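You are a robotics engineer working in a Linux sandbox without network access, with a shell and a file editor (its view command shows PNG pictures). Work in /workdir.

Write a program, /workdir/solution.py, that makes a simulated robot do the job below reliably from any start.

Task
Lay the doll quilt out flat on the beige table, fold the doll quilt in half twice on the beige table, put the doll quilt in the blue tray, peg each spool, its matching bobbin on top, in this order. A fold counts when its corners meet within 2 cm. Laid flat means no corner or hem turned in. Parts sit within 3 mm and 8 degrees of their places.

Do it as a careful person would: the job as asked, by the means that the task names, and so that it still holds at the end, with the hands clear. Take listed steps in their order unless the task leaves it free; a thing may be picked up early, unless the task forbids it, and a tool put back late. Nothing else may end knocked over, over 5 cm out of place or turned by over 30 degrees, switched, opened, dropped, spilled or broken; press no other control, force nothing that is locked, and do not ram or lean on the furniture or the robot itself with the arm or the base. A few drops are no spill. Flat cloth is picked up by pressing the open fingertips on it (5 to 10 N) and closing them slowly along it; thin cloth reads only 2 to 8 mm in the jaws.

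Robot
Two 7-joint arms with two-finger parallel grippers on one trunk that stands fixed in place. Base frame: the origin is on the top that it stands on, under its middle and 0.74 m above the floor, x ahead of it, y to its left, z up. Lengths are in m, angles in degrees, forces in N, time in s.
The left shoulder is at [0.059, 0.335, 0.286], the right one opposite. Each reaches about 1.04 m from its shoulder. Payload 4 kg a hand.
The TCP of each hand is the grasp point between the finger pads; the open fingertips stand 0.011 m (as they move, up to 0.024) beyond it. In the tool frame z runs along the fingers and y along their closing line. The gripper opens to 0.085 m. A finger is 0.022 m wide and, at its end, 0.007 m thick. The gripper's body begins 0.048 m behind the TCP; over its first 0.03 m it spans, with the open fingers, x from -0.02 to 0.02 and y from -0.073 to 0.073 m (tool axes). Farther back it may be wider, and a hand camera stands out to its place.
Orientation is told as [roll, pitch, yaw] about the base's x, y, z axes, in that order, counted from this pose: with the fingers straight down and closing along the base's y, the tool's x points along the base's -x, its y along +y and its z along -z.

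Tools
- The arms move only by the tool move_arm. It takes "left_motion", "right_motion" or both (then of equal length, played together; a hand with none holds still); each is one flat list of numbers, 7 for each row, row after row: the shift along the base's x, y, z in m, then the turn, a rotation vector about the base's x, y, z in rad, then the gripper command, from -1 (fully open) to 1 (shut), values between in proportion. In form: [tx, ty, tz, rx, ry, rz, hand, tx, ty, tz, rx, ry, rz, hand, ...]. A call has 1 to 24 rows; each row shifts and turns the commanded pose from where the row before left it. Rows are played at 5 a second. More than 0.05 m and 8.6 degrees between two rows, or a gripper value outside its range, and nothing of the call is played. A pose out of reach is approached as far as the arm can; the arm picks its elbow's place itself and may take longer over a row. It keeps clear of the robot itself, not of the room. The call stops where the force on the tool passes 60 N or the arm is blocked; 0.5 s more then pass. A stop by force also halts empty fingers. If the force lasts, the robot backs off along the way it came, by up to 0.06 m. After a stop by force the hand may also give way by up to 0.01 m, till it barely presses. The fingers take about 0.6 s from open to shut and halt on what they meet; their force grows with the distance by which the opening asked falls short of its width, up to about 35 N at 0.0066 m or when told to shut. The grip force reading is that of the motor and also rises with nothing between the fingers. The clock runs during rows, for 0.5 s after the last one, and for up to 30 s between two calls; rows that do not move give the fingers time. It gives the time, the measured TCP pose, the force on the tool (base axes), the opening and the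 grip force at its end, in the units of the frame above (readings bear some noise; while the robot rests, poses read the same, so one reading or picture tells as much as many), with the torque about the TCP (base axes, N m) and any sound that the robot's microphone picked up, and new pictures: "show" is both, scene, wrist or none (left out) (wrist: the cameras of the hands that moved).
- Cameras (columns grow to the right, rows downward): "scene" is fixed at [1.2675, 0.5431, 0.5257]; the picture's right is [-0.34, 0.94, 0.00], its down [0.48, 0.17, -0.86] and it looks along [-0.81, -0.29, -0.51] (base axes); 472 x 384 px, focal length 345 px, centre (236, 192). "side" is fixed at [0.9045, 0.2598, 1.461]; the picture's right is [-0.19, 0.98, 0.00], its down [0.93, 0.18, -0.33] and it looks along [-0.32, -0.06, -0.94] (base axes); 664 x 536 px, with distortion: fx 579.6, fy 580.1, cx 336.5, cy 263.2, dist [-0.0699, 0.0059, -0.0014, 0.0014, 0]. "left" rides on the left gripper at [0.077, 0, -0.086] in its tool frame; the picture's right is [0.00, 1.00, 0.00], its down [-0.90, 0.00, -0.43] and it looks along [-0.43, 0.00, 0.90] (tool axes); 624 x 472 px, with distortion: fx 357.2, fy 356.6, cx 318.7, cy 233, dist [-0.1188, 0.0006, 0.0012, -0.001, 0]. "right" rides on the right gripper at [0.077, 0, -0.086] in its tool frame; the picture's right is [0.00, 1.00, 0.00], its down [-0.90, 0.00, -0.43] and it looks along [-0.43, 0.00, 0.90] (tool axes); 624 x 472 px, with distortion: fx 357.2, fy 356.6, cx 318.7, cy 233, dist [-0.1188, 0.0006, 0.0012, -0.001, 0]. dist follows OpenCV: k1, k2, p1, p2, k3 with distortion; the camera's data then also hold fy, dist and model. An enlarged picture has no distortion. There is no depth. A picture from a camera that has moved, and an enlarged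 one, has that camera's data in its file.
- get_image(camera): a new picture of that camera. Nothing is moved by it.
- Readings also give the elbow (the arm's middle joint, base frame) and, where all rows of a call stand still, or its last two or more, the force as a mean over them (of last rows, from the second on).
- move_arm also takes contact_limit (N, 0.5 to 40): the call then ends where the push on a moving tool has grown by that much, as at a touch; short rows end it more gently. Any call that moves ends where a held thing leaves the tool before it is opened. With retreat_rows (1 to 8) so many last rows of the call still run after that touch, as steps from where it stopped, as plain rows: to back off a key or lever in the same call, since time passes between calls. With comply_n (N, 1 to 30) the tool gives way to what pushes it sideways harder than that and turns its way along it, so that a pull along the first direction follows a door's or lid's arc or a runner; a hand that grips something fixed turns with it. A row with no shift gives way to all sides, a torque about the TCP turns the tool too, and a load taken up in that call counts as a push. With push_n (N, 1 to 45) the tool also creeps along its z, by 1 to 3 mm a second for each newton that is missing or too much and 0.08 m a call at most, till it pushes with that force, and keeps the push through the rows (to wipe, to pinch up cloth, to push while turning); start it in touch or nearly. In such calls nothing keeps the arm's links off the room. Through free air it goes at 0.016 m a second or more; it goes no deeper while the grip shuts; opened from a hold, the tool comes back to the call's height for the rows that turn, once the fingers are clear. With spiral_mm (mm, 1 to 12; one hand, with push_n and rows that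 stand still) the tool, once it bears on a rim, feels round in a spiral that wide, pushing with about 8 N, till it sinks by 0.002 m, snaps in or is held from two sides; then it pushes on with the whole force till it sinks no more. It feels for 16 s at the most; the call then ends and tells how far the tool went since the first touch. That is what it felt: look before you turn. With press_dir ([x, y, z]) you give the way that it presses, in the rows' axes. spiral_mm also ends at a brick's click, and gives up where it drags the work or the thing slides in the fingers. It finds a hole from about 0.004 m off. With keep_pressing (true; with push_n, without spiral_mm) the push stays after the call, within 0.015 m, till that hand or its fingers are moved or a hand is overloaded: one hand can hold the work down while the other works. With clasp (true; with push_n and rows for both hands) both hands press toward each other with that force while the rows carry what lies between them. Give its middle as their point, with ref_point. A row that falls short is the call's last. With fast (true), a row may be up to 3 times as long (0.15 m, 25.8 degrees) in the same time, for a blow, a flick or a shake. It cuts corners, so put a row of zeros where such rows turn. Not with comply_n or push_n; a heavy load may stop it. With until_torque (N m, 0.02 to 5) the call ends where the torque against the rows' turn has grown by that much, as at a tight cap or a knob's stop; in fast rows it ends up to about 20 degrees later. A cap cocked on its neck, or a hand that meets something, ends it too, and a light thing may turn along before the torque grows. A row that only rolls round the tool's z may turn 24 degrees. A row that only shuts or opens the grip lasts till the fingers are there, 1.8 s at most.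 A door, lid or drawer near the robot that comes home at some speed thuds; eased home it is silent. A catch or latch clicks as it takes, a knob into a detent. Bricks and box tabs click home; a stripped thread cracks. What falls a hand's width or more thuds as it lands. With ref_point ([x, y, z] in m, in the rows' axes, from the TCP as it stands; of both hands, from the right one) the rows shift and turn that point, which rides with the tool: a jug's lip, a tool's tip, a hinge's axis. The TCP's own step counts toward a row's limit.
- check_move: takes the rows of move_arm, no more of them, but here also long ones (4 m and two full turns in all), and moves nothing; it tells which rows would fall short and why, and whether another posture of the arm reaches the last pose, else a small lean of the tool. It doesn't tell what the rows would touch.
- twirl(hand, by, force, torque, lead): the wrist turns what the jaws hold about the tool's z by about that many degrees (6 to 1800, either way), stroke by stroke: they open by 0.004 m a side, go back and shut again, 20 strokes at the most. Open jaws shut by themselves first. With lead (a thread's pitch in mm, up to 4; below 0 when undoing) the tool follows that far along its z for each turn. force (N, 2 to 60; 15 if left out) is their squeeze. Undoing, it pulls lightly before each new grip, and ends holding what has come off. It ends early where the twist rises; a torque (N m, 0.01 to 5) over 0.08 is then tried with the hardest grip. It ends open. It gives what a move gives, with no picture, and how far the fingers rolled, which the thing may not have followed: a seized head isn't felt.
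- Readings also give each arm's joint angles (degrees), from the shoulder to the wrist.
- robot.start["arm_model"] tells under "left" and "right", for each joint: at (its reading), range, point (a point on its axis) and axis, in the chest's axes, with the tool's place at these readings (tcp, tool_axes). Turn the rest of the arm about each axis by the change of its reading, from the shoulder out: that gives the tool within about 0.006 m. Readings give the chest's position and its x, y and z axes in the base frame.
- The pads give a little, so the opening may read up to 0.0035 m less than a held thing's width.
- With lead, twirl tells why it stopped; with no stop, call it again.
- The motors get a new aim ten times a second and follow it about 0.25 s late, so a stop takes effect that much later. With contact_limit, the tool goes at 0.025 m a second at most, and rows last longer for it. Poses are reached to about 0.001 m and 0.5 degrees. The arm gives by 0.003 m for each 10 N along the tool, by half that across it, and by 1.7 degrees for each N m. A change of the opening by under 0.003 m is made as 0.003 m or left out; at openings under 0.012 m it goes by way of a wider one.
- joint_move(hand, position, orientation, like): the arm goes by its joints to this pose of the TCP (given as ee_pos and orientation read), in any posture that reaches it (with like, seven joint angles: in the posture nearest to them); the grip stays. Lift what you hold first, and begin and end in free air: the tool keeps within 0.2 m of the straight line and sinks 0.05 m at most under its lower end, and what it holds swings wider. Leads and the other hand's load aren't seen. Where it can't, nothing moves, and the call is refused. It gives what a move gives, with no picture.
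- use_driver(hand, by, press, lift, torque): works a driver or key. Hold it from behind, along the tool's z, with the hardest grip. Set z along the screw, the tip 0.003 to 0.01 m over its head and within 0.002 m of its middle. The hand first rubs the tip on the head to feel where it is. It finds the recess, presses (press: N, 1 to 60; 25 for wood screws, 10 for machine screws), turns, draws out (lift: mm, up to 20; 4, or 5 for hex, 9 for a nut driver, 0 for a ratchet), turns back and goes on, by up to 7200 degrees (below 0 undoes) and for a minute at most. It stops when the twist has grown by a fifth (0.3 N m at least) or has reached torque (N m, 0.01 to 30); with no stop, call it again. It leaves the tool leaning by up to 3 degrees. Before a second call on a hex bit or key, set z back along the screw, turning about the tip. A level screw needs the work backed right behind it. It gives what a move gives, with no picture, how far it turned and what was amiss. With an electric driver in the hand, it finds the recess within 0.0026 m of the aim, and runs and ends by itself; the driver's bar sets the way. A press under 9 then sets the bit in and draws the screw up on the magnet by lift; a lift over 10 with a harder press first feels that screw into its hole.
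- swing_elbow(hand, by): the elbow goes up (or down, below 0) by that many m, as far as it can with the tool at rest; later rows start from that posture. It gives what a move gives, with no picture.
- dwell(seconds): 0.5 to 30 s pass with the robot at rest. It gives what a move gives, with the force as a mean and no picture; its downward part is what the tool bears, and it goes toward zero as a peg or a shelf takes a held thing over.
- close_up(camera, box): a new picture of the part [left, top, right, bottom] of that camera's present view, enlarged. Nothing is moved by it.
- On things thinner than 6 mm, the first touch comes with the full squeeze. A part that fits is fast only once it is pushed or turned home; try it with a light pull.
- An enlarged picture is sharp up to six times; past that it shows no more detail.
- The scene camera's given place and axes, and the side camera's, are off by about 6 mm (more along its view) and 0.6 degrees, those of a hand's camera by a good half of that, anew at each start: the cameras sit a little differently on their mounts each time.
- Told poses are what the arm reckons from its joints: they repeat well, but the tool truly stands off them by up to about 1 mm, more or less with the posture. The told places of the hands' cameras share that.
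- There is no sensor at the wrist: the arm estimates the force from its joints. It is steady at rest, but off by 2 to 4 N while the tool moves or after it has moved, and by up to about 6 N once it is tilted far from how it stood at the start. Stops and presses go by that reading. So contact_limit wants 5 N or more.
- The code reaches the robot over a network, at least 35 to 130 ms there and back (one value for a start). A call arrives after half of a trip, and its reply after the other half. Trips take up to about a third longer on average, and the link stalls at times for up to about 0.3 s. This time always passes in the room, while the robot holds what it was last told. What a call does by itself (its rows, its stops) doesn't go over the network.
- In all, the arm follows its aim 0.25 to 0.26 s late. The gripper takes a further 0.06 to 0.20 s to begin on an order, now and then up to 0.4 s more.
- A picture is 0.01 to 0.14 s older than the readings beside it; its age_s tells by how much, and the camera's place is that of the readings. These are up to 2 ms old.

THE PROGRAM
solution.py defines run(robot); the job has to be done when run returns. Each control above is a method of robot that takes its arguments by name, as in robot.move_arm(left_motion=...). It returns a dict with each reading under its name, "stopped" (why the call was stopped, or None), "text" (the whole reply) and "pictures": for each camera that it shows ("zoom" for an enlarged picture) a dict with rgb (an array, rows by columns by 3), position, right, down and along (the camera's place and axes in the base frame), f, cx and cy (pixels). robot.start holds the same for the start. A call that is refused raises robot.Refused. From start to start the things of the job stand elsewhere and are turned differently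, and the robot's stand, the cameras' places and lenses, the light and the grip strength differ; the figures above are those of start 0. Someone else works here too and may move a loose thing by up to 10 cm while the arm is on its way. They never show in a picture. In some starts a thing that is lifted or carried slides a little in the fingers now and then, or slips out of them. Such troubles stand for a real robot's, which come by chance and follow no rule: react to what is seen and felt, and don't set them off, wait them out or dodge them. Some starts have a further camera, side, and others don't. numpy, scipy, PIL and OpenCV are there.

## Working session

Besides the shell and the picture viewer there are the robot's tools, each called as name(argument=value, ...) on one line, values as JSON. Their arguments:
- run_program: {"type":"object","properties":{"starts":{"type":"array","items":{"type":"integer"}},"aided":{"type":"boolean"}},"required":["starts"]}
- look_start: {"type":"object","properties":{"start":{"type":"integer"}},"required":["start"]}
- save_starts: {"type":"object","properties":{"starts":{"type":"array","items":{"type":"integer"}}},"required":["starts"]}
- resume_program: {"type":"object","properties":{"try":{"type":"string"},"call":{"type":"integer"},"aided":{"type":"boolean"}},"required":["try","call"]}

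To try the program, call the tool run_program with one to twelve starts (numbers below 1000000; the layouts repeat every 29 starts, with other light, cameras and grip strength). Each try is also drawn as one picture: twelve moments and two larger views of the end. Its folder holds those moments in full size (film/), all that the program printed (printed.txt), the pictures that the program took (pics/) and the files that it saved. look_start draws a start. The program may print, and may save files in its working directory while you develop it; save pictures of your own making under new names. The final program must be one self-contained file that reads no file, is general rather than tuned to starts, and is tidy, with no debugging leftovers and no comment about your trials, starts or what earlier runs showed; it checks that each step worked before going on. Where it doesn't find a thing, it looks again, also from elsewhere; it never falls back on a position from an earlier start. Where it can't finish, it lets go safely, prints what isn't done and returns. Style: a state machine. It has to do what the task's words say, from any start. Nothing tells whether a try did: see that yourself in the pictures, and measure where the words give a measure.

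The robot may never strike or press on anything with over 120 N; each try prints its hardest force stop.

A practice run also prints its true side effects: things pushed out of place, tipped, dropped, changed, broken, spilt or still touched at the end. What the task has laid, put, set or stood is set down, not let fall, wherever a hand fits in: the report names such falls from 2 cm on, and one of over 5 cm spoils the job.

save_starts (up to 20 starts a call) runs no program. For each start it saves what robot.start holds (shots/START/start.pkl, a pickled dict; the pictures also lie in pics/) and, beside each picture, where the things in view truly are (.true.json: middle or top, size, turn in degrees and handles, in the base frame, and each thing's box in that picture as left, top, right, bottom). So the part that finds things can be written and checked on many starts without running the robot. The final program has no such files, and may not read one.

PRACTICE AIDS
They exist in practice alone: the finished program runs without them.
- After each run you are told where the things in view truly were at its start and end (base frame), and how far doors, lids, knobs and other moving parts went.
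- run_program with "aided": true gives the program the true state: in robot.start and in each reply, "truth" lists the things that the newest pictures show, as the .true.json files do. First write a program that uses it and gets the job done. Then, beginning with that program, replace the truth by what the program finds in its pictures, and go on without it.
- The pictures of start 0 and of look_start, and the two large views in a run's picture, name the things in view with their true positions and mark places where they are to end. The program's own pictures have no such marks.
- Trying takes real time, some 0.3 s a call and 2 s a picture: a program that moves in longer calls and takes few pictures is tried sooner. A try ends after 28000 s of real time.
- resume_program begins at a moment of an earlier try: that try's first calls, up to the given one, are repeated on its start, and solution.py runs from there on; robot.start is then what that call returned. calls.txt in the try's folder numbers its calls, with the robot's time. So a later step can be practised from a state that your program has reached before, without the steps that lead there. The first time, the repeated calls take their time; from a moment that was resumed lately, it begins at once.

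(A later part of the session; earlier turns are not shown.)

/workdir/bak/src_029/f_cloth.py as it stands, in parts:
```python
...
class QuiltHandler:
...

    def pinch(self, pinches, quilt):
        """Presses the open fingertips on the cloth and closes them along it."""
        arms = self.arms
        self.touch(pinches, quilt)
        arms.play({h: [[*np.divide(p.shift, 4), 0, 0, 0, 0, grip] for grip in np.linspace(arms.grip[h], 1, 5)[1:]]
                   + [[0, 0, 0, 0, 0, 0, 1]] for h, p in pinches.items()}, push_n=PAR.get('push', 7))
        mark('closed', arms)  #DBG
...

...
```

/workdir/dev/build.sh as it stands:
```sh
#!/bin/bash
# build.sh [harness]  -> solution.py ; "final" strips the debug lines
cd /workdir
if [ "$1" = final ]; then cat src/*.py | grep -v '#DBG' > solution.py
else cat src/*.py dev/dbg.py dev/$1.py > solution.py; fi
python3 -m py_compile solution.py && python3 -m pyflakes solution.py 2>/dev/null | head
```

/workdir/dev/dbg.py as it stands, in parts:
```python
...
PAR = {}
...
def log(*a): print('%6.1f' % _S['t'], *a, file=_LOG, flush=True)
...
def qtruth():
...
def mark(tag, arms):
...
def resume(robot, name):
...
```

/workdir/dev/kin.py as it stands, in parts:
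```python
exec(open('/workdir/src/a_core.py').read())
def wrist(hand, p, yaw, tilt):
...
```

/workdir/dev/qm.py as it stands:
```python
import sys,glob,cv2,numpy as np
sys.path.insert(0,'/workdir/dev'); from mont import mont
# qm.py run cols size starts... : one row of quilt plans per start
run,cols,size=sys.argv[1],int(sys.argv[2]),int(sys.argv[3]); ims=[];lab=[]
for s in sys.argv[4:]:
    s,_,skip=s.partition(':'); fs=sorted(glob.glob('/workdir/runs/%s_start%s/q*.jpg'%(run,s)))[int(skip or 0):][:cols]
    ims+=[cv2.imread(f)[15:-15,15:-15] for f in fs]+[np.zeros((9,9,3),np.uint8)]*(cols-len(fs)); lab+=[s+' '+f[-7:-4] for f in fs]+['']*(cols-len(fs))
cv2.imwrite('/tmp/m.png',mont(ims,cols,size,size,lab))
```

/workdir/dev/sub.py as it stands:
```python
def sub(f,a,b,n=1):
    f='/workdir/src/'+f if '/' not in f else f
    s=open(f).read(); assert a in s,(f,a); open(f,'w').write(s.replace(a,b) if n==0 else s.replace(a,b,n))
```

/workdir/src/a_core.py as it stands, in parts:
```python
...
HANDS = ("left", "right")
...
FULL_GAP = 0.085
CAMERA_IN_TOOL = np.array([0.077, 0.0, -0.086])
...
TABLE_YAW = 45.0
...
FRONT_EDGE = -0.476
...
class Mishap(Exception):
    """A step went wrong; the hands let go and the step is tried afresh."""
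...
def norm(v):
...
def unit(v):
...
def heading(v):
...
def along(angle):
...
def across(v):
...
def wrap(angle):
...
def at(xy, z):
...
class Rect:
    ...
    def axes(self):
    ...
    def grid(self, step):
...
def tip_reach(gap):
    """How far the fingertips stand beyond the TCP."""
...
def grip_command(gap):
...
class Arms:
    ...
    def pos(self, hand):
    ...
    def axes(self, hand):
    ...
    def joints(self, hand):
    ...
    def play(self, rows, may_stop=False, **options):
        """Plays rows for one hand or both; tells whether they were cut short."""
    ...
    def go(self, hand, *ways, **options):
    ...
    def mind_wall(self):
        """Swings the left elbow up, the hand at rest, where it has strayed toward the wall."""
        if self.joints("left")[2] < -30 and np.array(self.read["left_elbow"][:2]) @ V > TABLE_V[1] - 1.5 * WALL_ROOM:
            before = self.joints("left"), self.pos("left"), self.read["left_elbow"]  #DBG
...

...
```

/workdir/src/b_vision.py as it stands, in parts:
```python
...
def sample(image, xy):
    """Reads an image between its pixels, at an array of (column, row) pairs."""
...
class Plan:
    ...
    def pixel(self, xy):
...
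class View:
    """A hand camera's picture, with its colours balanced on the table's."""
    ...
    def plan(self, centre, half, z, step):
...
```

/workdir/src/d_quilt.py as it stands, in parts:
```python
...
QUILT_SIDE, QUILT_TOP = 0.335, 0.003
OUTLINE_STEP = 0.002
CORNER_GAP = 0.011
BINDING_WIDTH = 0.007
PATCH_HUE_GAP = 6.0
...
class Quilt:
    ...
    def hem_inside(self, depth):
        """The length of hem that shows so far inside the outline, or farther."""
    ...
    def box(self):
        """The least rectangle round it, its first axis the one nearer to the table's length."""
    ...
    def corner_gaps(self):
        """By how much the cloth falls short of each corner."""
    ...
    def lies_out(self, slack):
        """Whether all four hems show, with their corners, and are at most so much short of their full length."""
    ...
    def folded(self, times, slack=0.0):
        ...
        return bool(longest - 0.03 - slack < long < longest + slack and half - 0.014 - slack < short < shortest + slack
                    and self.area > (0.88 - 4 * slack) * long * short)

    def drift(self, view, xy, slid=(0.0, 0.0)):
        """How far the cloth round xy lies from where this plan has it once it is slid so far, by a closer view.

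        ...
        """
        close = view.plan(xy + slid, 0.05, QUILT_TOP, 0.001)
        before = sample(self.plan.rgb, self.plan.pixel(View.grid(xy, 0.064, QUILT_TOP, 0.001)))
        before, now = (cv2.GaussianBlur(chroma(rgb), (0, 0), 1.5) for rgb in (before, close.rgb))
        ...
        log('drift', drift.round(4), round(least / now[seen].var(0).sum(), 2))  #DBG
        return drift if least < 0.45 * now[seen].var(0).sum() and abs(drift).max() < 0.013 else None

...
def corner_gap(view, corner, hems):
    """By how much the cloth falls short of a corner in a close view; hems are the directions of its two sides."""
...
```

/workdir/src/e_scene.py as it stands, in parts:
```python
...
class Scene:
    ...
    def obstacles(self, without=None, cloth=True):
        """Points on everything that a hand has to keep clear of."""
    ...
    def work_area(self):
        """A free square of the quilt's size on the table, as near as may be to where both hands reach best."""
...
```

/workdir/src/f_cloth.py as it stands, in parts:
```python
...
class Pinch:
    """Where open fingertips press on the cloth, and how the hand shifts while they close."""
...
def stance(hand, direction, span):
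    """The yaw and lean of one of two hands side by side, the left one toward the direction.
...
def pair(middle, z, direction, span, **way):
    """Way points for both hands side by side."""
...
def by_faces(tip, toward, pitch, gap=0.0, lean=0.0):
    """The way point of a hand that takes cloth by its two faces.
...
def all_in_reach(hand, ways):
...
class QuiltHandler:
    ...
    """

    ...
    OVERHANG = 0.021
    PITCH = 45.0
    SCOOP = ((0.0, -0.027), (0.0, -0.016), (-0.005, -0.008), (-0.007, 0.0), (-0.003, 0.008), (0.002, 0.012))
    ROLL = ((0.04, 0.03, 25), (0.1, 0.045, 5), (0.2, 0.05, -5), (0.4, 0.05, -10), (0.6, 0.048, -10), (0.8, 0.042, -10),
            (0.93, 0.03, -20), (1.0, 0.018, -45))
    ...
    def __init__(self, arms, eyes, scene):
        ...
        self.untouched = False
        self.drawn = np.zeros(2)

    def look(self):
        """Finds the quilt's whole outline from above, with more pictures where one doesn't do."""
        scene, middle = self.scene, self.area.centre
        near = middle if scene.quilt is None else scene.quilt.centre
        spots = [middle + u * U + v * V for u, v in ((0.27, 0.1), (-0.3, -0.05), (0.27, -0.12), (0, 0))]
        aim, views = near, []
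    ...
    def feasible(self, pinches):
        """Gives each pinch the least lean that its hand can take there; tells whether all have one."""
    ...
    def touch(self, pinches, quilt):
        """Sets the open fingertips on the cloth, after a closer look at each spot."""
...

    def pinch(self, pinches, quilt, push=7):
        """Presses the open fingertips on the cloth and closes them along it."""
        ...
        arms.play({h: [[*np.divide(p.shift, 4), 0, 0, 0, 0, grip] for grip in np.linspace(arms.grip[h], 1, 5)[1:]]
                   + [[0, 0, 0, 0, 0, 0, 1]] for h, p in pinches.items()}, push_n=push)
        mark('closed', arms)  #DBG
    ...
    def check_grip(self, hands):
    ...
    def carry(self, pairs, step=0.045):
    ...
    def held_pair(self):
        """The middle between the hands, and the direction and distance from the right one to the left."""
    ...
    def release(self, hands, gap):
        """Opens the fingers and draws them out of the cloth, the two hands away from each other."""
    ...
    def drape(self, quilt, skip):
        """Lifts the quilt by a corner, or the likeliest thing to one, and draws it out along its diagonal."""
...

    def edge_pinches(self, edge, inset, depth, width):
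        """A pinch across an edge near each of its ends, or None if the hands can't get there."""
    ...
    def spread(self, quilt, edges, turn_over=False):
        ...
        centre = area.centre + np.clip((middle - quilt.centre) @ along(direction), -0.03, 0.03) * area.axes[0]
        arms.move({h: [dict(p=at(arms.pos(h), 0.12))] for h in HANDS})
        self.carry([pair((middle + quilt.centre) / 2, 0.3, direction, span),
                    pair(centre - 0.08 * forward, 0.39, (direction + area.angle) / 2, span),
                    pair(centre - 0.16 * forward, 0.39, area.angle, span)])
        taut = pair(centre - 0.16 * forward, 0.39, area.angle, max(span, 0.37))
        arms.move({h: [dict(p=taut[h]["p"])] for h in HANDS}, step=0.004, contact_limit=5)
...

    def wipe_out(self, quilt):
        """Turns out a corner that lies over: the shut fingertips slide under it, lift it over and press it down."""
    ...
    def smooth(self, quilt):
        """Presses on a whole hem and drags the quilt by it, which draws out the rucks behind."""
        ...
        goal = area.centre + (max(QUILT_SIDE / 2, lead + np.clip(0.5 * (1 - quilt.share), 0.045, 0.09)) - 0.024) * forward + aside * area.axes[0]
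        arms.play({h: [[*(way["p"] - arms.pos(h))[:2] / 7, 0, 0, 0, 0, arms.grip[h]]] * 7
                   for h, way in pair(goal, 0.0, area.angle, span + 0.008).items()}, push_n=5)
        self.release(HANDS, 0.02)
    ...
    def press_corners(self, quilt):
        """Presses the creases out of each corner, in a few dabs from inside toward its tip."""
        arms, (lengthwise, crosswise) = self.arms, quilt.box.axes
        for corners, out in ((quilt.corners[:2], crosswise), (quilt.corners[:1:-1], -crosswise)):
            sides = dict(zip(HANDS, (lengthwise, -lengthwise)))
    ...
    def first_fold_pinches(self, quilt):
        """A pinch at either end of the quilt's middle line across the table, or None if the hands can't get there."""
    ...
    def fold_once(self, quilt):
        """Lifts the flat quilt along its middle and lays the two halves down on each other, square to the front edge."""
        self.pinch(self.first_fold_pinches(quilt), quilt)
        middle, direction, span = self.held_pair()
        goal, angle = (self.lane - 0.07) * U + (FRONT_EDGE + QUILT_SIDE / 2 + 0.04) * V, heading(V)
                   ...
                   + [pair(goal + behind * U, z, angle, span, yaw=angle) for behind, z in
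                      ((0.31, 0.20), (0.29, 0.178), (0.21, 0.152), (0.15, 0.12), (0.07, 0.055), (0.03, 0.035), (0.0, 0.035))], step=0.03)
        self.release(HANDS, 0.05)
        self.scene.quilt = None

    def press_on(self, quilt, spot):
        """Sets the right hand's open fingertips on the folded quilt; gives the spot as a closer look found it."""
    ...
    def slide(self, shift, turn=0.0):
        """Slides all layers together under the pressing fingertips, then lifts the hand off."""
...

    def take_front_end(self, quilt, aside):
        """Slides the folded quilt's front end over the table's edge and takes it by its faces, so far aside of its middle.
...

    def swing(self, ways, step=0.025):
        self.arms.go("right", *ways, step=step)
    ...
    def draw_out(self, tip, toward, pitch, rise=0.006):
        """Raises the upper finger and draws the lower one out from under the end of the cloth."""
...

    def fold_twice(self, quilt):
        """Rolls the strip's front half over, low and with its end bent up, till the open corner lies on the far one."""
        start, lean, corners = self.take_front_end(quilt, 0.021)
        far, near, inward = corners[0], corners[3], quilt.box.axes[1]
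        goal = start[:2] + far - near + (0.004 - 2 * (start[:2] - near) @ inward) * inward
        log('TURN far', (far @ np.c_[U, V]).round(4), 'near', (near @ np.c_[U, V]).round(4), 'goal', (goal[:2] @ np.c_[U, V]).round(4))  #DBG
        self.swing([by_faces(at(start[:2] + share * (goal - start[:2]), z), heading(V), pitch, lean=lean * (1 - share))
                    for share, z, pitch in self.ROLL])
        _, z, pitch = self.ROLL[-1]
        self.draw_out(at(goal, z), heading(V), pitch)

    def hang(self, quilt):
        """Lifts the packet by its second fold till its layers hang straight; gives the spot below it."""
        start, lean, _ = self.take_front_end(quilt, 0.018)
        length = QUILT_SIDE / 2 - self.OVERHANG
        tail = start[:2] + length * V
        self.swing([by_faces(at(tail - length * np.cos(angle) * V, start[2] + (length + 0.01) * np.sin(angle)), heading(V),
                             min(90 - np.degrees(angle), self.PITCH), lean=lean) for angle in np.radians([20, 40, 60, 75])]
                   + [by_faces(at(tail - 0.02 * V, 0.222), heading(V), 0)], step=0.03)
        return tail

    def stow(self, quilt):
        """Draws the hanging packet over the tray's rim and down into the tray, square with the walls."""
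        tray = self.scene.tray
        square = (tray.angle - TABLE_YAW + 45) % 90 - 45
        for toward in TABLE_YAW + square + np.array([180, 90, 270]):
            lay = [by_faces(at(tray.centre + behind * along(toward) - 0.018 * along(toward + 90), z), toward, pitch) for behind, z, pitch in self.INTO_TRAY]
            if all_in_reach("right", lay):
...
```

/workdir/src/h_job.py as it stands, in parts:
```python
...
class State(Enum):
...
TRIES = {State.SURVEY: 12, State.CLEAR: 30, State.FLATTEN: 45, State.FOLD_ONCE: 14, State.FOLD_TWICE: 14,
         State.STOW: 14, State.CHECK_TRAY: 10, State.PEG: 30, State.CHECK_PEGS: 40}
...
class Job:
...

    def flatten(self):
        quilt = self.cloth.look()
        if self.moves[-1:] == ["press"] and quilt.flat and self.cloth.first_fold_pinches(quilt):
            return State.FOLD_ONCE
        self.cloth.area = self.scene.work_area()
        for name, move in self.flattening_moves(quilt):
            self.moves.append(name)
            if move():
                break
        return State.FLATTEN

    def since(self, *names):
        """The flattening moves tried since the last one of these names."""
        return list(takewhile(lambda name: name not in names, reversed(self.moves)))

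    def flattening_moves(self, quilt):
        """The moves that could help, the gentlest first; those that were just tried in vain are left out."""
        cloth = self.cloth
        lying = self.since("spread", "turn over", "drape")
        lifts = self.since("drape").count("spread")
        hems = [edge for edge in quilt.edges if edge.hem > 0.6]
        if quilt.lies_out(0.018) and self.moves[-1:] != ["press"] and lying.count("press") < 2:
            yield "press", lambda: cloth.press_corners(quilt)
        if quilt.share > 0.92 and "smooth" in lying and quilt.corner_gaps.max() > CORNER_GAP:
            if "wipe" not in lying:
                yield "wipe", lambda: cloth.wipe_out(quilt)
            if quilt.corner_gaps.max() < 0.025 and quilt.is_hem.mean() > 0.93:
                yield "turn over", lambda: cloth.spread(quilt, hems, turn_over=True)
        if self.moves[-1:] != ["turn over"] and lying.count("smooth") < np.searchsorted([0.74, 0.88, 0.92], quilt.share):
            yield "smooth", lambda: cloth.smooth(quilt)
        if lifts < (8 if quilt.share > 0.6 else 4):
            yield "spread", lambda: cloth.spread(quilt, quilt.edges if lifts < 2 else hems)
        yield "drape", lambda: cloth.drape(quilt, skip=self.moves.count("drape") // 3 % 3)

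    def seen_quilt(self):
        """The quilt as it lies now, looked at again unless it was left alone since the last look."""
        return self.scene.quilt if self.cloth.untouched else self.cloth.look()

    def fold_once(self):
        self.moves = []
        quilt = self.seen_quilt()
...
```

```bash
cd /workdir; cat > /tmp/e2.py <<'E'
exec(open('dev/sub.py').read())
D='src/d_quilt.py'; F='src/f_cloth.py'; J='src/h_job.py'; A='src/a_core.py'
sub(D,'''                    and self.area > (0.88 - 4 * slack) * long * short)''','''                    and self.area > (0.88 - 4 * slack) * long * short and self.hem_inside(0.016 + slack) < 0.055)''')
sub(D,'''        before = sample(self.plan.rgb, self.plan.pixel(View.grid(xy, 0.064, QUILT_TOP, 0.001)))''','''        before = sample(self.plan.rgb, self.plan.pixel(View.grid(xy, 0.051 + most, QUILT_TOP, 0.001)))''')
sub(D,'def drift(self, view, xy, slid=(0.0, 0.0)):','def drift(self, view, xy, slid=(0.0, 0.0), most=0.013):')
sub(D,'abs(drift).max() < 0.013 else None','abs(drift).max() < most else None')

sub(F,'''    def pinch(self, pinches, quilt, push=7):''','''    def pinch(self, pinches, quilt):''')
sub(F,'''for h, p in pinches.items()}, push_n=push)''','''for h, p in pinches.items()}, push_n=7)''')
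s=open(F).read()
a=s.index('    def edge_pinches('); b=s.index('    def wipe_out(')
s=s[:a]+'''    def edge_pinches(self, edge, inset, depth, width, lengthwise=False):
        """A pinch near each end of an edge, across it or along it, or None if the hands can't get there."""
        for give in ((0, 0), (0.025, 0), (0, 0.025), (0.05, 0), (0, 0.05)):
            spots = edge.spots(inset + give[0], inset + give[1])
            if abs(wrap(heading(spots[0] - spots[1]) - TABLE_YAW - 35)) > 90:
                spots.reverse()
            apart, pinches = spots[0] - spots[1], {}
            for hand, spot, side in zip(HANDS, spots, (1, -1)):
                xy = spot + depth * edge.inward
                pinches[hand] = (Pinch(xy, heading(apart) + 90, 0.0, width, -side * width / 2 * unit(apart)) if lengthwise else
                                 Pinch(xy, *stance(hand, heading(apart), norm(apart)), width, width / 2 * edge.inward))
            if norm(apart) > (0.225 if lengthwise else 0.18) and self.feasible(pinches):
                return pinches
        return None

    def spread(self, quilt, edges, turn_over=False, lengthwise=False):
        """Lifts the quilt by the best of these edges, pulls that taut and lays it down square.

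        The best is a long hem that trailed when the quilt was last laid down. Pinches along the
        edge take only its outermost finger's breadth, and so leave out the layers that end before.
        """
        def merit(edge, pinches):
            return min(norm(pinches["left"].xy - pinches["right"].xy), 0.28) + 0.14 * edge.hem + 0.03 * edge.inward @ self.drawn

        place = (0.038, 0.003) if lengthwise else (0.024, 0.034)
        grasps = [(edge, pinches) for edge in edges for pinches in [self.edge_pinches(edge, *place, 0.05, lengthwise)] if pinches]
        if not grasps:
            return False
        edge, pinches = max(grasps, key=lambda grasp: merit(*grasp))
        log('SPREAD', round(edge.length, 3), round(edge.hem, 2), 'lw' * lengthwise, 'over' * turn_over, _S['job'].moves[-1], [(round(float(p.xy @ U), 3), round(float(p.xy @ V), 3), int(p.lean)) for p in pinches.values()])  #DBG
        self.pinch(pinches, quilt)
        arms, area = self.arms, self.area
        middle, direction, span = self.held_pair()
        forward = np.sign(edge.inward @ across(along(direction))) * (1 if turn_over else -1) * area.axes[1]
        centre = area.centre + np.clip((middle - quilt.centre) @ along(direction), -0.03, 0.03) * area.axes[0]

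        def hands(xy, z, angle, span):
            return pair(xy, z, angle, span, yaw=angle + (90 if lengthwise else 180))

        arms.move({h: [dict(p=at(arms.pos(h), 0.12))] for h in HANDS})
        self.carry([hands((middle + quilt.centre) / 2, 0.3, direction, span),
                    hands(centre - 0.08 * forward, 0.39, (direction + area.angle) / 2, span),
                    hands(centre - 0.16 * forward, 0.39, area.angle, span)])
        taut = hands(centre - 0.16 * forward, 0.39, area.angle, max(span, 0.37))
        arms.move({h: [dict(p=taut[h]["p"])] for h in HANDS}, step=0.004, contact_limit=5)
        log('stretch', round(span, 3), round(self.held_pair()[2], 3))  #DBG
        self.check_grip(HANDS)
        span = max(span, self.held_pair()[2] - 0.008)
        ending = ((0.145, 0.036),) if lengthwise else ((0.145, 0.07), (0.11, 0.033))
        for path in (((-0.21, 0.35), (-0.18, 0.29), (0.03, 0.10)), ending):
            self.carry([hands(centre + d * forward, z, area.angle, span) for d, z in path], step=0.03)
        if lengthwise or not turn_over:
            ahead, aside = (0.02, 0.025) if lengthwise else (0.045, 0.004)
            arms.move({h: [dict(p=at(arms.pos(h), 0.015))] for h in HANDS}, step=0.005, contact_limit=5)
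            arms.play({h: [[*(ahead * forward + outward * aside * area.axes[0]) / 4, 0, 0, 0, 0, grip]
                           for grip in np.linspace(1, grip_command(0.05), 5)[1:]] for h, outward in zip(HANDS, (1, -1))}, push_n=5)
        self.release(HANDS, 0.05)
        self.scene.quilt, self.drawn = None, forward
        return True

'''+s[b:]
open(F,'w').write(s)

sub(F,'''        """Presses the creases out of each corner, in a few dabs from inside toward its tip."""
        arms, (lengthwise, crosswise) = self.arms, quilt.box.axes
''','''        """Presses each corner down, in a few dabs from inside toward its tip, and notes how far the worst still curls."""
        arms, (lengthwise, crosswise) = self.arms, quilt.box.axes
        self.curl, gaps = 1.0, []
''')
sub(F,'''            arms.move({h: [dict(p=at(arms.pos(h), 0.12))] for h in HANDS})
        return True

    @property
    def lane''','''            tips = {h: arms.pos(h)[:2] + 0.011 * sides[h] + 0.023 * out for h in HANDS}
            arms.move({h: [dict(p=at(arms.pos(h), 0.09)), dict(p=at(tips[h] + 0.035 * (sides[h] + out) - CAMERA_IN_TOOL[0] * lengthwise, 0.13))]
                       for h in HANDS})
            gaps += [corner_gap(self.eyes.look(h), tips[h], (-sides[h], -out)) for h in HANDS]
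            log('curls', np.round(gaps, 4), qtruth())  #DBG
        self.curl = max(gaps)
        return True

    @property
    def lane''')
sub(F,'''        self.drawn = np.zeros(2)
''','''        self.drawn = np.zeros(2)
        self.curl = 0.0
        self.expected = None
''')
sub(F,'''        near = middle if scene.quilt is None else scene.quilt.centre
''','''        near = scene.quilt.centre if scene.quilt else middle if self.expected is None else self.expected
        self.expected = None
''')
sub(F,'''        self.pinch(self.first_fold_pinches(quilt), quilt)
        middle, direction, span''','''        self.touch(self.first_fold_pinches(quilt), quilt)
        self.arms.play({h: [[0, 0, 0, 0, 0, 0, grip_command(gap)] for gap in (0.041, 0.032, 0.023)] for h in HANDS}, push_n=7)
        mark('ridge', self.arms)  #DBG
        self.arms.play({h: [[0, 0, 0.007, 0, 0, 0, self.arms.grip[h]], [0, 0, 0, 0, 0, 0, grip_command(0.013)], [0, 0, 0, 0, 0, 0, 1]] for h in HANDS})
        mark('closed', self.arms)  #DBG
        self.check_grip(HANDS)
        middle, direction, span''')
sub(F,'''(0.07, 0.055), (0.03, 0.035), (0.0, 0.035))], step=0.03)
        self.release(HANDS, 0.05)
        self.scene.quilt = None''','''(0.07, 0.053), (0.03, 0.034), (0.0, 0.034))], step=0.03)
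        self.release(HANDS, 0.05)
        self.scene.quilt, self.expected = None, goal + 0.07 * U''')

s=open(F).read()
a=s.index('    def take_front_end('); b=s.index('    def swing(')
s=s[:a]+'''    def slide_out(self, quilt):
        """Slides the folded quilt's front end over the table's edge; gives its corners as closer looks then find them."""
        arms, corners, inward = self.arms, quilt.corners, quilt.box.axes[1]
        end = corners[2:].mean(0)
        spots = [end + 0.075 * inward, corners[:2].mean(0) - 0.04 * inward]
        found = self.press_on(quilt, spots[0])
        shift = inward * (FRONT_EDGE - self.OVERHANG - (end + found - spots[0]) @ V) / (inward @ V)
        self.slide(shift)
        shift, moved = shift + found - spots[0], []
        for spot in spots:
            arms.go("right", dict(p=at(spot + shift, 0.1)))
            drift = quilt.drift(self.eyes.look("right"), spot, shift, most=0.02)
            if drift is None:
                raise Mishap("the quilt didn't slide along")
            moved.append(spot + shift + drift)
        length = spots[1] - spots[0]
        turn = np.radians(wrap(heading(moved[1] - moved[0]) - heading(length))) * min(norm(length) / 0.15, 1.0)**2
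        turned = np.array([[np.cos(turn), np.sin(turn)], [-np.sin(turn), np.cos(turn)]])
        return np.array([moved[k] + (corner - spots[k]) @ turned for corner, k in zip(corners, (1, 1, 0, 0))])

    def take_front_end(self, corners, aside):
        """Takes the end that hangs over the table's edge by its faces, so far aside of its middle.

        Gives the fingertips' place, the direction of the cloth from there, and the hand's sideways lean.
        """
        arms, end = self.arms, corners[2:].mean(0)
        toward = heading(corners[:2].mean(0) - end)
        edge = (end @ U + aside) * U + FRONT_EDGE * V

        def way(inside, z, gap=FULL_GAP):
            return by_faces(at(edge + (inside - 0.008 * np.sin(np.radians(lean))) * V, z), toward, self.PITCH, gap, lean)

        for lean in range(0, 31, 3):
            under = [way(-0.055, 0.04), way(-0.05, 0.0), way(-0.03, -0.028), way(-0.012, -0.028)]
            if all_in_reach("right", under):
                break
        log('TAKE lean', lean, 'toward', round(toward - 135, 1), 'lane', round(self.lane, 3), 'corners', (corners @ np.c_[U, V] * 1000).round().tolist(), qtruth())  #DBG
        try:
            arms.go("right", dict(p=at(end, 0.1)), *under)
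            mark('under', arms)  #DBG
            arms.go("right", *[way(*place) for place in self.SCOOP], step=0.005)
        except Mishap:
            arms.go("right", way(-0.05, -0.01), way(-0.055, 0.06), may_stop=True)
            raise
        arms.go("right", *[way(*self.SCOOP[-1], gap) for gap in (0.07, 0.055, 0.04, 0.028, 0.016, 0.008, 0.0, 0.0)])
        mark('shut', arms)  #DBG
        self.check_grip(["right"])
        return arms.pos("right") + tip_reach(0.0) * arms.axes("right")[:, 2], toward, lean

'''+s[b:]
a=s.index('    def fold_twice('); b=s.index('    def stow(')
s=s[:a]+'''    def fold_twice(self, quilt):
        """Rolls the strip's front half over, low and with its end bent up, till the open corner lies on the far one."""
        corners = self.slide_out(quilt)
        start, toward, lean = self.take_front_end(corners, 0.021)
        far, near, inward = corners[0], corners[3], along(toward)
        goal = start[:2] + far - near + (0.004 - 2 * (start[:2] - near) @ inward) * inward
        log('TURN goal', (goal[:2] @ np.c_[U, V]).round(4))  #DBG
        self.swing([by_faces(at(start[:2] + share * (goal - start[:2]), z), toward, pitch, lean=lean * (1 - share))
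                    for share, z, pitch in self.ROLL])
        _, z, pitch = self.ROLL[-1]
        self.draw_out(at(goal, z), toward, pitch)
        self.expected = corners[:2].mean(0) - QUILT_SIDE / 4 * inward

    def hang(self, quilt):
        """Lifts the packet by its second fold till its layers hang straight; gives the spot below it."""
        start, toward, lean = self.take_front_end(self.slide_out(quilt), self.STOW_ASIDE)
        length, inward = QUILT_SIDE / 2 - self.OVERHANG, along(toward)
        tail = start[:2] + length * inward
        self.swing([by_faces(at(tail - length * np.cos(angle) * inward, start[2] + (length + 0.01) * np.sin(angle)), toward,
                             min(90 - np.degrees(angle), self.PITCH), lean=lean) for angle in np.radians([20, 40, 60, 75])]
                   + [by_faces(at(tail - 0.02 * inward, 0.222), toward, 0)], step=0.03)
        return tail

'''+s[b:]
s=s.replace('- 0.018 * along(toward + 90)','- self.STOW_ASIDE * along(toward + 90)').replace('''    PITCH = 45.0
''','''    PITCH = 45.0
    STOW_ASIDE = 0.012
''')
open(F,'w').write(s)

s=open(J).read()
a=s.index('    def flatten(self)'); b=s.index('    def seen_quilt(')
s=s[:a]+'''    def flatten(self):
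        quilt = self.cloth.look()
        if self.moves[-1:] == ["press"] and not self.curled() and quilt.flat and self.cloth.first_fold_pinches(quilt):
            return State.FOLD_ONCE
        self.cloth.area = self.scene.work_area()
        moves = self.opening_moves(quilt) if quilt.share < 0.6 else self.flattening_moves(quilt)
        for name, move in moves:
            self.moves.append(name)
            if move():
                break
            self.moves[-1] = "no " + name
        return State.FLATTEN

    def since(self, *names):
        """The flattening moves tried since the last one of these names."""
        return list(takewhile(lambda name: name not in names, reversed(self.moves)))

    def curled(self):
        """Whether a corner stood up when they were last pressed. Each turning over makes this a little less strict."""
        return self.cloth.curl > CURL + 0.002 * self.moves.count("turn over")

    def opening_moves(self, quilt):
        """The moves that could open a quilt that lies in several layers, the likeliest first."""
        cloth, lifts = self.cloth, self.since("drape")
        hems = [edge for edge in quilt.edges if edge.hem > 0.6]
        if quilt.share > 0.27 or "drape" in self.moves[-1:]:
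            narrow = quilt.share < 0.47
            if lifts.count("spread") < 4:
                yield "spread", lambda: cloth.spread(quilt, list(filter(quilt.sticks_out, hems)), lengthwise=narrow)
            if lifts.count("spread") < (2 if narrow else 4):
                yield "spread", lambda: cloth.spread(quilt, hems, lengthwise=narrow)
            if lifts.count("spread") + lifts.count("stretch") < 2:
                yield "stretch", lambda: cloth.spread(quilt, quilt.edges)
        yield "drape", lambda: cloth.drape(quilt, skip=self.moves.count("drape") // 3 % 3)

    def flattening_moves(self, quilt):
        """The moves that could flatten an open quilt, the gentlest first; those just tried in vain are left out."""
        cloth = self.cloth
        lying = self.since("spread", "stretch", "quarter turn", "turn over", "drape")
        smoothed = "smooth" in lying or "no smooth" in lying
        hems = [edge for edge in quilt.edges if edge.hem > 0.6]
        flap = smoothed and quilt.hem_inside(0.016) > 0.06
        curled = "press" in lying and self.curled()
        if quilt.lies_out(0.018) and self.moves[-1:] != ["press"] and lying.count("press") < 2:
            yield "press", lambda: cloth.press_corners(quilt)
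        if smoothed and quilt.sides_in and self.since("drape").count("quarter turn") < 3:
            sides = [edge for edge in quilt.edges if abs(edge.inward @ U) > 0.8]
            yield "quarter turn", lambda: cloth.spread(quilt, sides, turn_over=flap, lengthwise=True)
        if curled or quilt.share > 0.92 and smoothed and quilt.corner_gaps.max() > CORNER_GAP:
            if "wipe" not in lying and not curled:
                yield "wipe", lambda: cloth.wipe_out(quilt)
            if quilt.corner_gaps.max() < 0.025 and quilt.is_hem.mean() > 0.93:
                yield "turn over", lambda: cloth.spread(quilt, hems, turn_over=True)
        if self.moves[-1:] != ["turn over"] and lying.count("smooth") < np.searchsorted([0.74, 0.88, 0.92], quilt.share):
            yield "smooth", lambda: cloth.smooth(quilt)
        if self.since("drape").count("spread") < 8:
            yield "spread", lambda: cloth.spread(quilt, hems, turn_over=flap)
            yield "spread", lambda: cloth.spread(quilt, quilt.edges)
        yield "drape", lambda: cloth.drape(quilt, skip=self.moves.count("drape") // 3 % 3)

'''+s[b:]
open(J,'w').write(s)
sub(D,'''CORNER_GAP = 0.011
''','''CORNER_GAP, CURL = 0.011, 0.011
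''')
sub(A,'''self.joints("left")[2] < -30 and''','''self.joints("left")[2] < -30 and self.joints("left")[1] > 25 and''')
E
python3 /tmp/e2.py; grep -n -B3 -A12 "STOP stopped" runs/075_start46/log.txt | cut -c1-220; grep -h "SWING" runs/075*/log.txt | cut -c1-230 | head; grep -h "ELBOW" runs/070*/log.txt | cut -c1-200 | awk 'NR%6==1' | head
```

```text
123- 282.8    carried j3 [13, 18] gaps [0.0023, 0.002] Fz [1.1, -0.8] Q [(619, -8, 387), (520, -42, 299), (204, -34, 356), (427, 14, 169)] open 0.20 top 0.392 pair 295 all 417
124- 285.3 stretch 0.325 0.371
125- 289.1    carried j3 [9, 17] gaps [0.0023, 0.002] Fz [-1.1, -0.1] Q [(638, -197, 96), (471, -153, 1), (185, -221, 64), (436, -78, 6)] open 0.27 top 0.098 pair 295 all 455
126: 291.0    STOP stopped in row 6 (right hand): the force on the tool passed its limit at 66 N (the readings are from after the stop); the commanded pose is now the me
127- 291.0 MISHAP stopped in row 6 (right hand): the force on the tool passed its limit at 66 N (the readings are from after the stop); the commanded pose is now the measured one
128- 301.5    released j3 [10, 15] gaps [0.0406, 0.0402] Fz [-0.3, -0.9] Q [(670, -291, 10), (500, -192, 1), (221, -311, 1), (462, -104, 6)] open 0.44 top 0.029 pair 304 all 450
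129- 301.5 == FLATTEN  real 1013 calls 135 j3 [10.4, 15.0] elbow v -0.047
130- 306.4    pic v027_right
131- 314.3 mount left [-0.0021 -0.0049 -0.0009]
132- 314.3    pic v028_left
133- 314.3 stand [0.6523 0.3377] 48.0 ([0.651, 0.338], 48.0)
134- 314.3 board [0.7844 0.2557] 46.0 None
135- 314.3 quilt area 0.419 flat False box [0.4458 0.2109] 47.8 hem 0.60 Q [(670, -291, 10), (500, -192, 1), (221, -311, 1), (462, -104, 6)] open 0.44 top 0.029 pair 304 all 450
136- 314.3 SPREAD 0.308 1.0 [(np.float64(0.462), np.float64(-0.146), np.float64(0.0)), (np.float64(0.269), np.float64(-0.319), np.float64(0.0))]
137- 319.8    pic v029_left
138- 319.8 drift [0.0014 0.0002] 0.02
 495.4 SWING [51.1, 1.9, -32.4, 110.5, 20.6, 85.2, -133.5] [51.1, 1.9, -32.4, 110.5, 20.6, 85.2, -133.5] [0.     0.     0.0001] [0.071, 0.3259, 0.7058] [0.071, 0.3259, 0.7058]
 642.5 SWING [47.7, -3.0, -33.5, 116.9, 22.5, 84.4, -131.8] [47.6, -2.9, -33.3, 116.8, 22.2, 84.3, -131.4] [-0.0003 -0.0001 -0.0008] [0.0481, 0.353, 0.706] [0.0481, 0.353, 0.706]
 108.6 SWING [-41.2, 13.6, -32.1, 62.1, 7.8, 105.0, 12.0] [-41.0, 13.6, -32.1, 62.0, 7.9, 105.1, 11.8] [ 0.0005 -0.0003  0.0002] [0.128, 0.398, 0.6961] [0.1281, 0.397, 0.6961]
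  17.0 SWING [26.6, -1.8, -33.6, 107.3, -1.4, 52.9, 2.0] [26.5, -1.7, -33.5, 107.2, -1.6, 52.9, 2.1] [ 0.0008  0.0002 -0.0001] [0.048, 0.3431, 0.7061] [0.048, 0.3431, 0.7061]
 136.0 SWING [46.2, -1.6, -34.2, 114.5, 21.9, 83.9, -130.9] [46.0, -1.5, -33.9, 114.4, 21.8, 83.8, -130.4] [ 0.0004  0.0001 -0.0002] [0.054, 0.345, 0.7059] [0.054, 0.345, 0.7059]
  17.0 SWING [26.0, -1.7, -33.9, 107.5, -1.4, 52.4, 1.9] [26.0, -1.7, -34.0, 107.6, -1.3, 52.4, 1.8] [-0.0002 -0.0002 -0.0001] [0.0481, 0.343, 0.7063] [0.0481, 0.343, 0.7063]
 185.7 SWING [-40.3, 12.8, -30.6, 62.4, 6.3, 105.1, 12.1] [-40.2, 12.6, -30.5, 62.8, 6.4, 104.8, 12.0] [ 0.     -0.0004 -0.0004] [0.1251, 0.393, 0.697] [0.1231, 0.3921, 0.6971]
  17.3 SWING [25.3, -1.7, -34.3, 107.6, -2.0, 52.5, 2.5] [25.2, -1.6, -34.2, 107.4, -2.1, 52.6, 2.6] [ 0.0011 -0.0006  0.0006] [0.049, 0.343, 0.7059] [0.0488, 0.342, 0.706]
 246.8    ELBOW v 0.236 [0.4229, 0.3835, 0.0268] [-50.7, 61.4, -69.0, 120.3, 72.9, 59.0, -104.2]
 253.6    ELBOW v 0.286 [0.4607, 0.4296, 0.2168] [-60.5, 49.2, -87.1, 99.0, 50.0, 81.7, -75.5]
 259.1    ELBOW v 0.286 [0.4712, 0.4387, 0.2316] [-60.6, 48.5, -86.4, 94.9, 48.2, 83.3, -67.4]
 264.6    ELBOW v 0.286 [0.4772, 0.4508, 0.24] [-60.8, 47.8, -84.5, 91.6, 46.3, 84.4, -62.3]
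```

```bash
cd /workdir; cat > /tmp/e3.py <<'E'
exec(open('dev/sub.py').read())
F='src/f_cloth.py'
sub(F,'''    def spread(self, quilt''','''    def room_for(self, middles, span):
        """The least narrowing of the span, and shift along the work area, that keep low hands about these middles off all things."""
        things, axis = cKDTree(self.scene.obstacles(cloth=False)[:, :2]), self.area.axes[0]
        for less, shift in product(np.arange(0, 0.13, 0.01), (0, 0.01, -0.01, 0.02, -0.02, 0.03, -0.03)):
            if things.query([xy + (shift + side * (span - less) / 2) * axis for xy in middles for side in (1, -1)])[0].min() > 0.03:
                break
        log('room', less, shift)  #DBG
        return less, shift * axis

    def spread(self, quilt''')
sub(F,'''        ending = ((0.145, 0.036),)''','''        less, shift = self.room_for([centre + d * forward for d in (0.07, 0.1, 0.13, 0.16, 0.19)], span + 0.06 * lengthwise)
        centre, span = centre + shift, span - less
        ending = ((0.145, 0.036),)''')
sub(F,'''        arms.play({h: [[*(way["p"] - arms.pos(h))[:2] / 7, 0, 0, 0, 0, arms.grip[h]]] * 7
                   for h, way in pair(goal, 0.0, area.angle, span + 0.008).items()}, push_n=5)''','''        less, shift = self.room_for([goal - 0.03 * forward, goal, goal + 0.015 * forward], span)
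        arms.play({h: [[*(way["p"] - arms.pos(h))[:2] / 7, 0, 0, 0, 0, arms.grip[h]]] * 7
                   for h, way in pair(goal + shift, 0.0, area.angle, span + 0.008 - less).items()}, push_n=5)''')
E
python3 /tmp/e3.py; cat > dev/r_q.py <<'E'

def run(robot):
    TRIES.update({State.FLATTEN: 17, State.FOLD_ONCE: 2, State.FOLD_TWICE: 3, State.STOW: 3})
    PAR.update(slack=0.012, noredo=1, stop=lambda s: s is State.PEG or s is State.FLATTEN and _S['t'] > 430)
    go(robot)
E
cat dev/fl.sh; cat > dev/c3.py <<'E'

def run(robot):
    job, st = resume(robot, '075_start51@166'); cloth = job.cloth; arms = job.arms
    try:
        _S['state'] = State.FLATTEN; job.moves = ['quarter turn']
        q = cloth.look()
        log(cloth.spread(q, [e for e in q.edges if abs(e.inward @ U) > 0.8], lengthwise=True))
        q = cloth.look(); cloth.smooth(q); q = cloth.look(); cloth.press_corners(q); q = cloth.look()
        _S['state'] = State.FOLD_ONCE
        cloth.fold_once(q); q = cloth.look(); cloth.fold_twice(q); q = cloth.look()
    except Exception: log(traceback.format_exc())
E
dev/build.sh c3
```

```text
#!/bin/bash
# compact story of each try of a run number
for d in /workdir/runs/$1_*; do echo -n "$(basename $d): "; python3 - $d/log.txt <<'PY'
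import sys,re
out=[]
for l in open(sys.argv[1]):
    m=re.search(r'quilt area (\S+) flat (\S+) box \[(\S+)\s+(\S+)\s*\].*pair (\d+) all (\d+)',l) or re.search(r'quilt area (\S+) flat (\S+) box \[(\S+)\s+(\S+)\s*\]',l)
    if m:
        out.append(m.group(1)[:4].lstrip('0')+('F' if m.group(2)=='True' else ''))
        if st in('FOLD_TWICE','SQUARE_UP','STOW','CHECK_TRAY'): out.append('[%.0fx%.0f %s]'%(float(m.group(3))*1e3,float(m.group(4))*1e3,m.group(5 if st=='FOLD_TWICE' else 6) if m.lastindex>4 else ''))
    m=re.search(r'== (\S+).*calls (\d+)',l)
    if m:
        if m.group(1)!='FLATTEN' and (not out or m.group(1)!=st): out.append(m.group(1)+'@'+m.group(2))
        st=m.group(1)
    m=re.search(r'SPREAD (\S+) (\S+)',l)
    if m: out.append('L(%s,%s)'%(m.group(1).lstrip('0'),m.group(2)))
    if 'DRAPE' in l: out.append('D')
    if 'SMOOTH' in l: out.append('S')
    if 'WIPE' in l: out.append('W')
    if 'IRON' in l and out[-1]!='I': out.append('I')
    if 'SWING' in l: out.append('SWING')
    if 'STRIP' in l: out.append('STRIP')
    if 'MISHAP' in l: out.append('<%s>'%l.split('MISHAP')[1].strip()[:60])
    if 'Traceback' in l: out.append('CRASH')
    if 'ELBOW' in l: out.append('ELBOW')
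    if 'END' in l: out.append(l.split('Q')[0].strip())
print(' '.join(out))
PY
done
```

resume_program(try="075_start51", call=166, aided=true)

```text
start 51: the program ran to its end; ended at 374 s after 48 calls; force stops 0; side effects: none; picture: runs/078_start51/film.png
truly, at the start (base frame, m): doll quilt middle [0.495, 0.497, 0.022], its own corners [[0.529, 0.504, 0.004], [0.545, 0.433, 0.001], [0.391, 0.511, 0.001], [0.484, 0.652, 0.002]], 28% lying open; beige table top [0.172, 0.082, 0.0], turned 45.0 degrees; basket top [0.238, -0.179, 0.004], turned 26.0 degrees; peg stand middle [0.641, 0.331, 0.042], turned 66.0 degrees; teal quilting spool middle [0.898, 0.31, 0.022], turned -141.0 degrees; teal bobbin middle [0.729, 0.249, 0.014], turned 34.0 degrees; orange quilting spool middle [0.779, 0.289, 0.03], turned 45.0 degrees; orange bobbin middle [0.787, 0.221, 0.014], turned 45.0 degrees; blue tray middle [0.238, -0.179, 0.02], turned 26.0 degrees
truly, at the end (base frame, m): doll quilt middle [0.44, 0.12, 0.001], its own corners [[0.679, 0.126, 0.001], [0.442, -0.094, 0.021], [0.206, 0.122, 0.001], [0.435, 0.35, 0.001]], 97% lying open; beige table top [0.172, 0.082, 0.0], turned 45.0 degrees; basket top [0.238, -0.179, 0.004], turned 26.0 degrees; peg stand middle [0.641, 0.331, 0.042], turned 66.0 degrees; teal quilting spool middle [0.898, 0.31, 0.022], turned -141.0 degrees; teal bobbin middle [0.729, 0.249, 0.014], turned 34.0 degrees; orange quilting spool middle [0.779, 0.289, 0.03], turned 45.0 degrees; orange bobbin middle [0.787, 0.221, 0.014], turned 45.0 degrees; blue tray middle [0.238, -0.179, 0.02], turned 26.0 degrees; peg stand parts board middle [0.784, 0.256, 0.004], turned 45.0 degrees
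```

```bash
cd /workdir; cut -c1-230 runs/078_start51/log.txt | grep -v "pic\|touch\|mount\|tray \|stand \|board "; python3 dev/qm.py 078 6 330 51
```

```text
 305.5 quilt area 0.961 flat True box [0.3353 0.3403] 43.4 hem 1.00 Q [(573, 24, 1), (547, -290, 21), (229, -307, 1), (240, 25, 1)] open 0.95 top 0.021 pair 332 all 477
 305.5 SPREAD 0.327 1.0 lw  quarter turn [(0.244, -0.01, 30), (0.235, -0.262, 0)]
 309.8 drift [ 0.0018 -0.0046] 0.02
 309.8 drift [ 0.0016 -0.0034] 0.03
 314.7    closed j3 [4, -16] gaps [0.0016, 0.0023] Fz [9.6, 7.4] Q [(566, 27, 1), (537, -293, 21), (224, -267, 1), (240, -25, 1)] open 0.87 top 0.021 pair 322 all 450
 320.4    carried j3 [5, -3] gaps [0.0016, 0.002] Fz [1.0, -0.1] Q [(530, -387, 62), (245, -368, 86), (297, -324, 340), (501, -326, 351)] open 0.21 top 0.378 pair 286 all 371
 322.0 stretch 0.199 0.223
 322.0 room 0.0 0
 325.8    carried j3 [3, -3] gaps [0.0016, 0.002] Fz [2.6, 0.0] Q [(559, -443, 1), (245, -421, 15), (277, -133, 54), (512, -134, 62)] open 0.73 top 0.088 pair 315 all 422
 327.4    carried j3 [0, -1] gaps [0.0016, 0.002] Fz [1.7, 0.1] Q [(568, -356, 1), (249, -341, 21), (267, -23, 1), (521, -23, 2)] open 0.89 top 0.025 pair 320 all 449
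 333.7    released j3 [0, 0] gaps [0.0504, 0.0508] Fz [0.6, 0.7] Q [(570, -352, 1), (250, -340, 21), (247, -22, 1), (545, -25, 1)] open 0.92 top 0.021 pair 321 all 462
 333.7 True
 339.8 quilt area 0.914 flat False box [0.331  0.3324] 45.0 hem 0.99 Q [(570, -352, 1), (250, -340, 21), (247, -22, 1), (545, -25, 1)] open 0.92 top 0.021 pair 321 all 462
 339.8 SMOOTH 0.166 -1.0
 343.8 drift [ 0.0008 -0.0044] 0.06
 343.8 drift [ 0.0024 -0.0028] 0.03
 347.1 room 0.0 0
 351.9    released j3 [15, -6] gaps [0.0203, 0.0203] Fz [1.4, 0.0] Q [(569, -391, 1), (246, -379, 21), (237, -59, 1), (553, -59, 1)] open 0.97 top 0.021 pair 324 all 470
 360.1 quilt area 0.956 flat False box [0.3367 0.335 ] 45.1 hem 1.00 Q [(569, -391, 1), (246, -379, 21), (237, -59, 1), (553, -59, 1)] open 0.97 top 0.021 pair 324 all 470
 360.1 IRON
 364.8 drift [ 0.0024 -0.0046] 0.04
 364.8 drift [ 0.0018 -0.0036] 0.02
 370.6    dab j3 [8, -10] gaps [0.0295, 0.0308] Fz [7.0, 6.0] Q [(569, -391, 1), (246, -379, 21), (233, -59, 1), (556, -59, 1)] open 0.97 top 0.021 pair 324 all 472
 372.4    dab j3 [8, -9] gaps [0.0295, 0.0308] Fz [7.2, 6.1] Q [(569, -391, 1), (246, -379, 21), (233, -59, 0), (556, -59, 1)] open 0.98 top 0.021 pair 324 all 473
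 374.1 Traceback (most recent call last):
  File "solution.py", line 2186, in run
    q = cloth.look(); cloth.smooth(q); q = cloth.look(); cloth.press_corners(q); q = cloth.look()
                                                         ~~~~~~~~~~~~~~~~~~~^^^
  File "solution.py", line 1359, in press_corners
    gaps += [corner_gap(self.eyes.look(h), tips[h], (-sides[h], -out)) for h in HANDS]
             ~~~~~~~~~~^^^^^^^^^^^^^^^^^^^^^^^^^^^^^^^^^^^^^^^^^^^^^^^
  File "solution.py", line 884, in corner_gap
    raise Mishap("a corner of the quilt doesn't show")
<run_path>.Mishap: a corner of the quilt doesn't show
```

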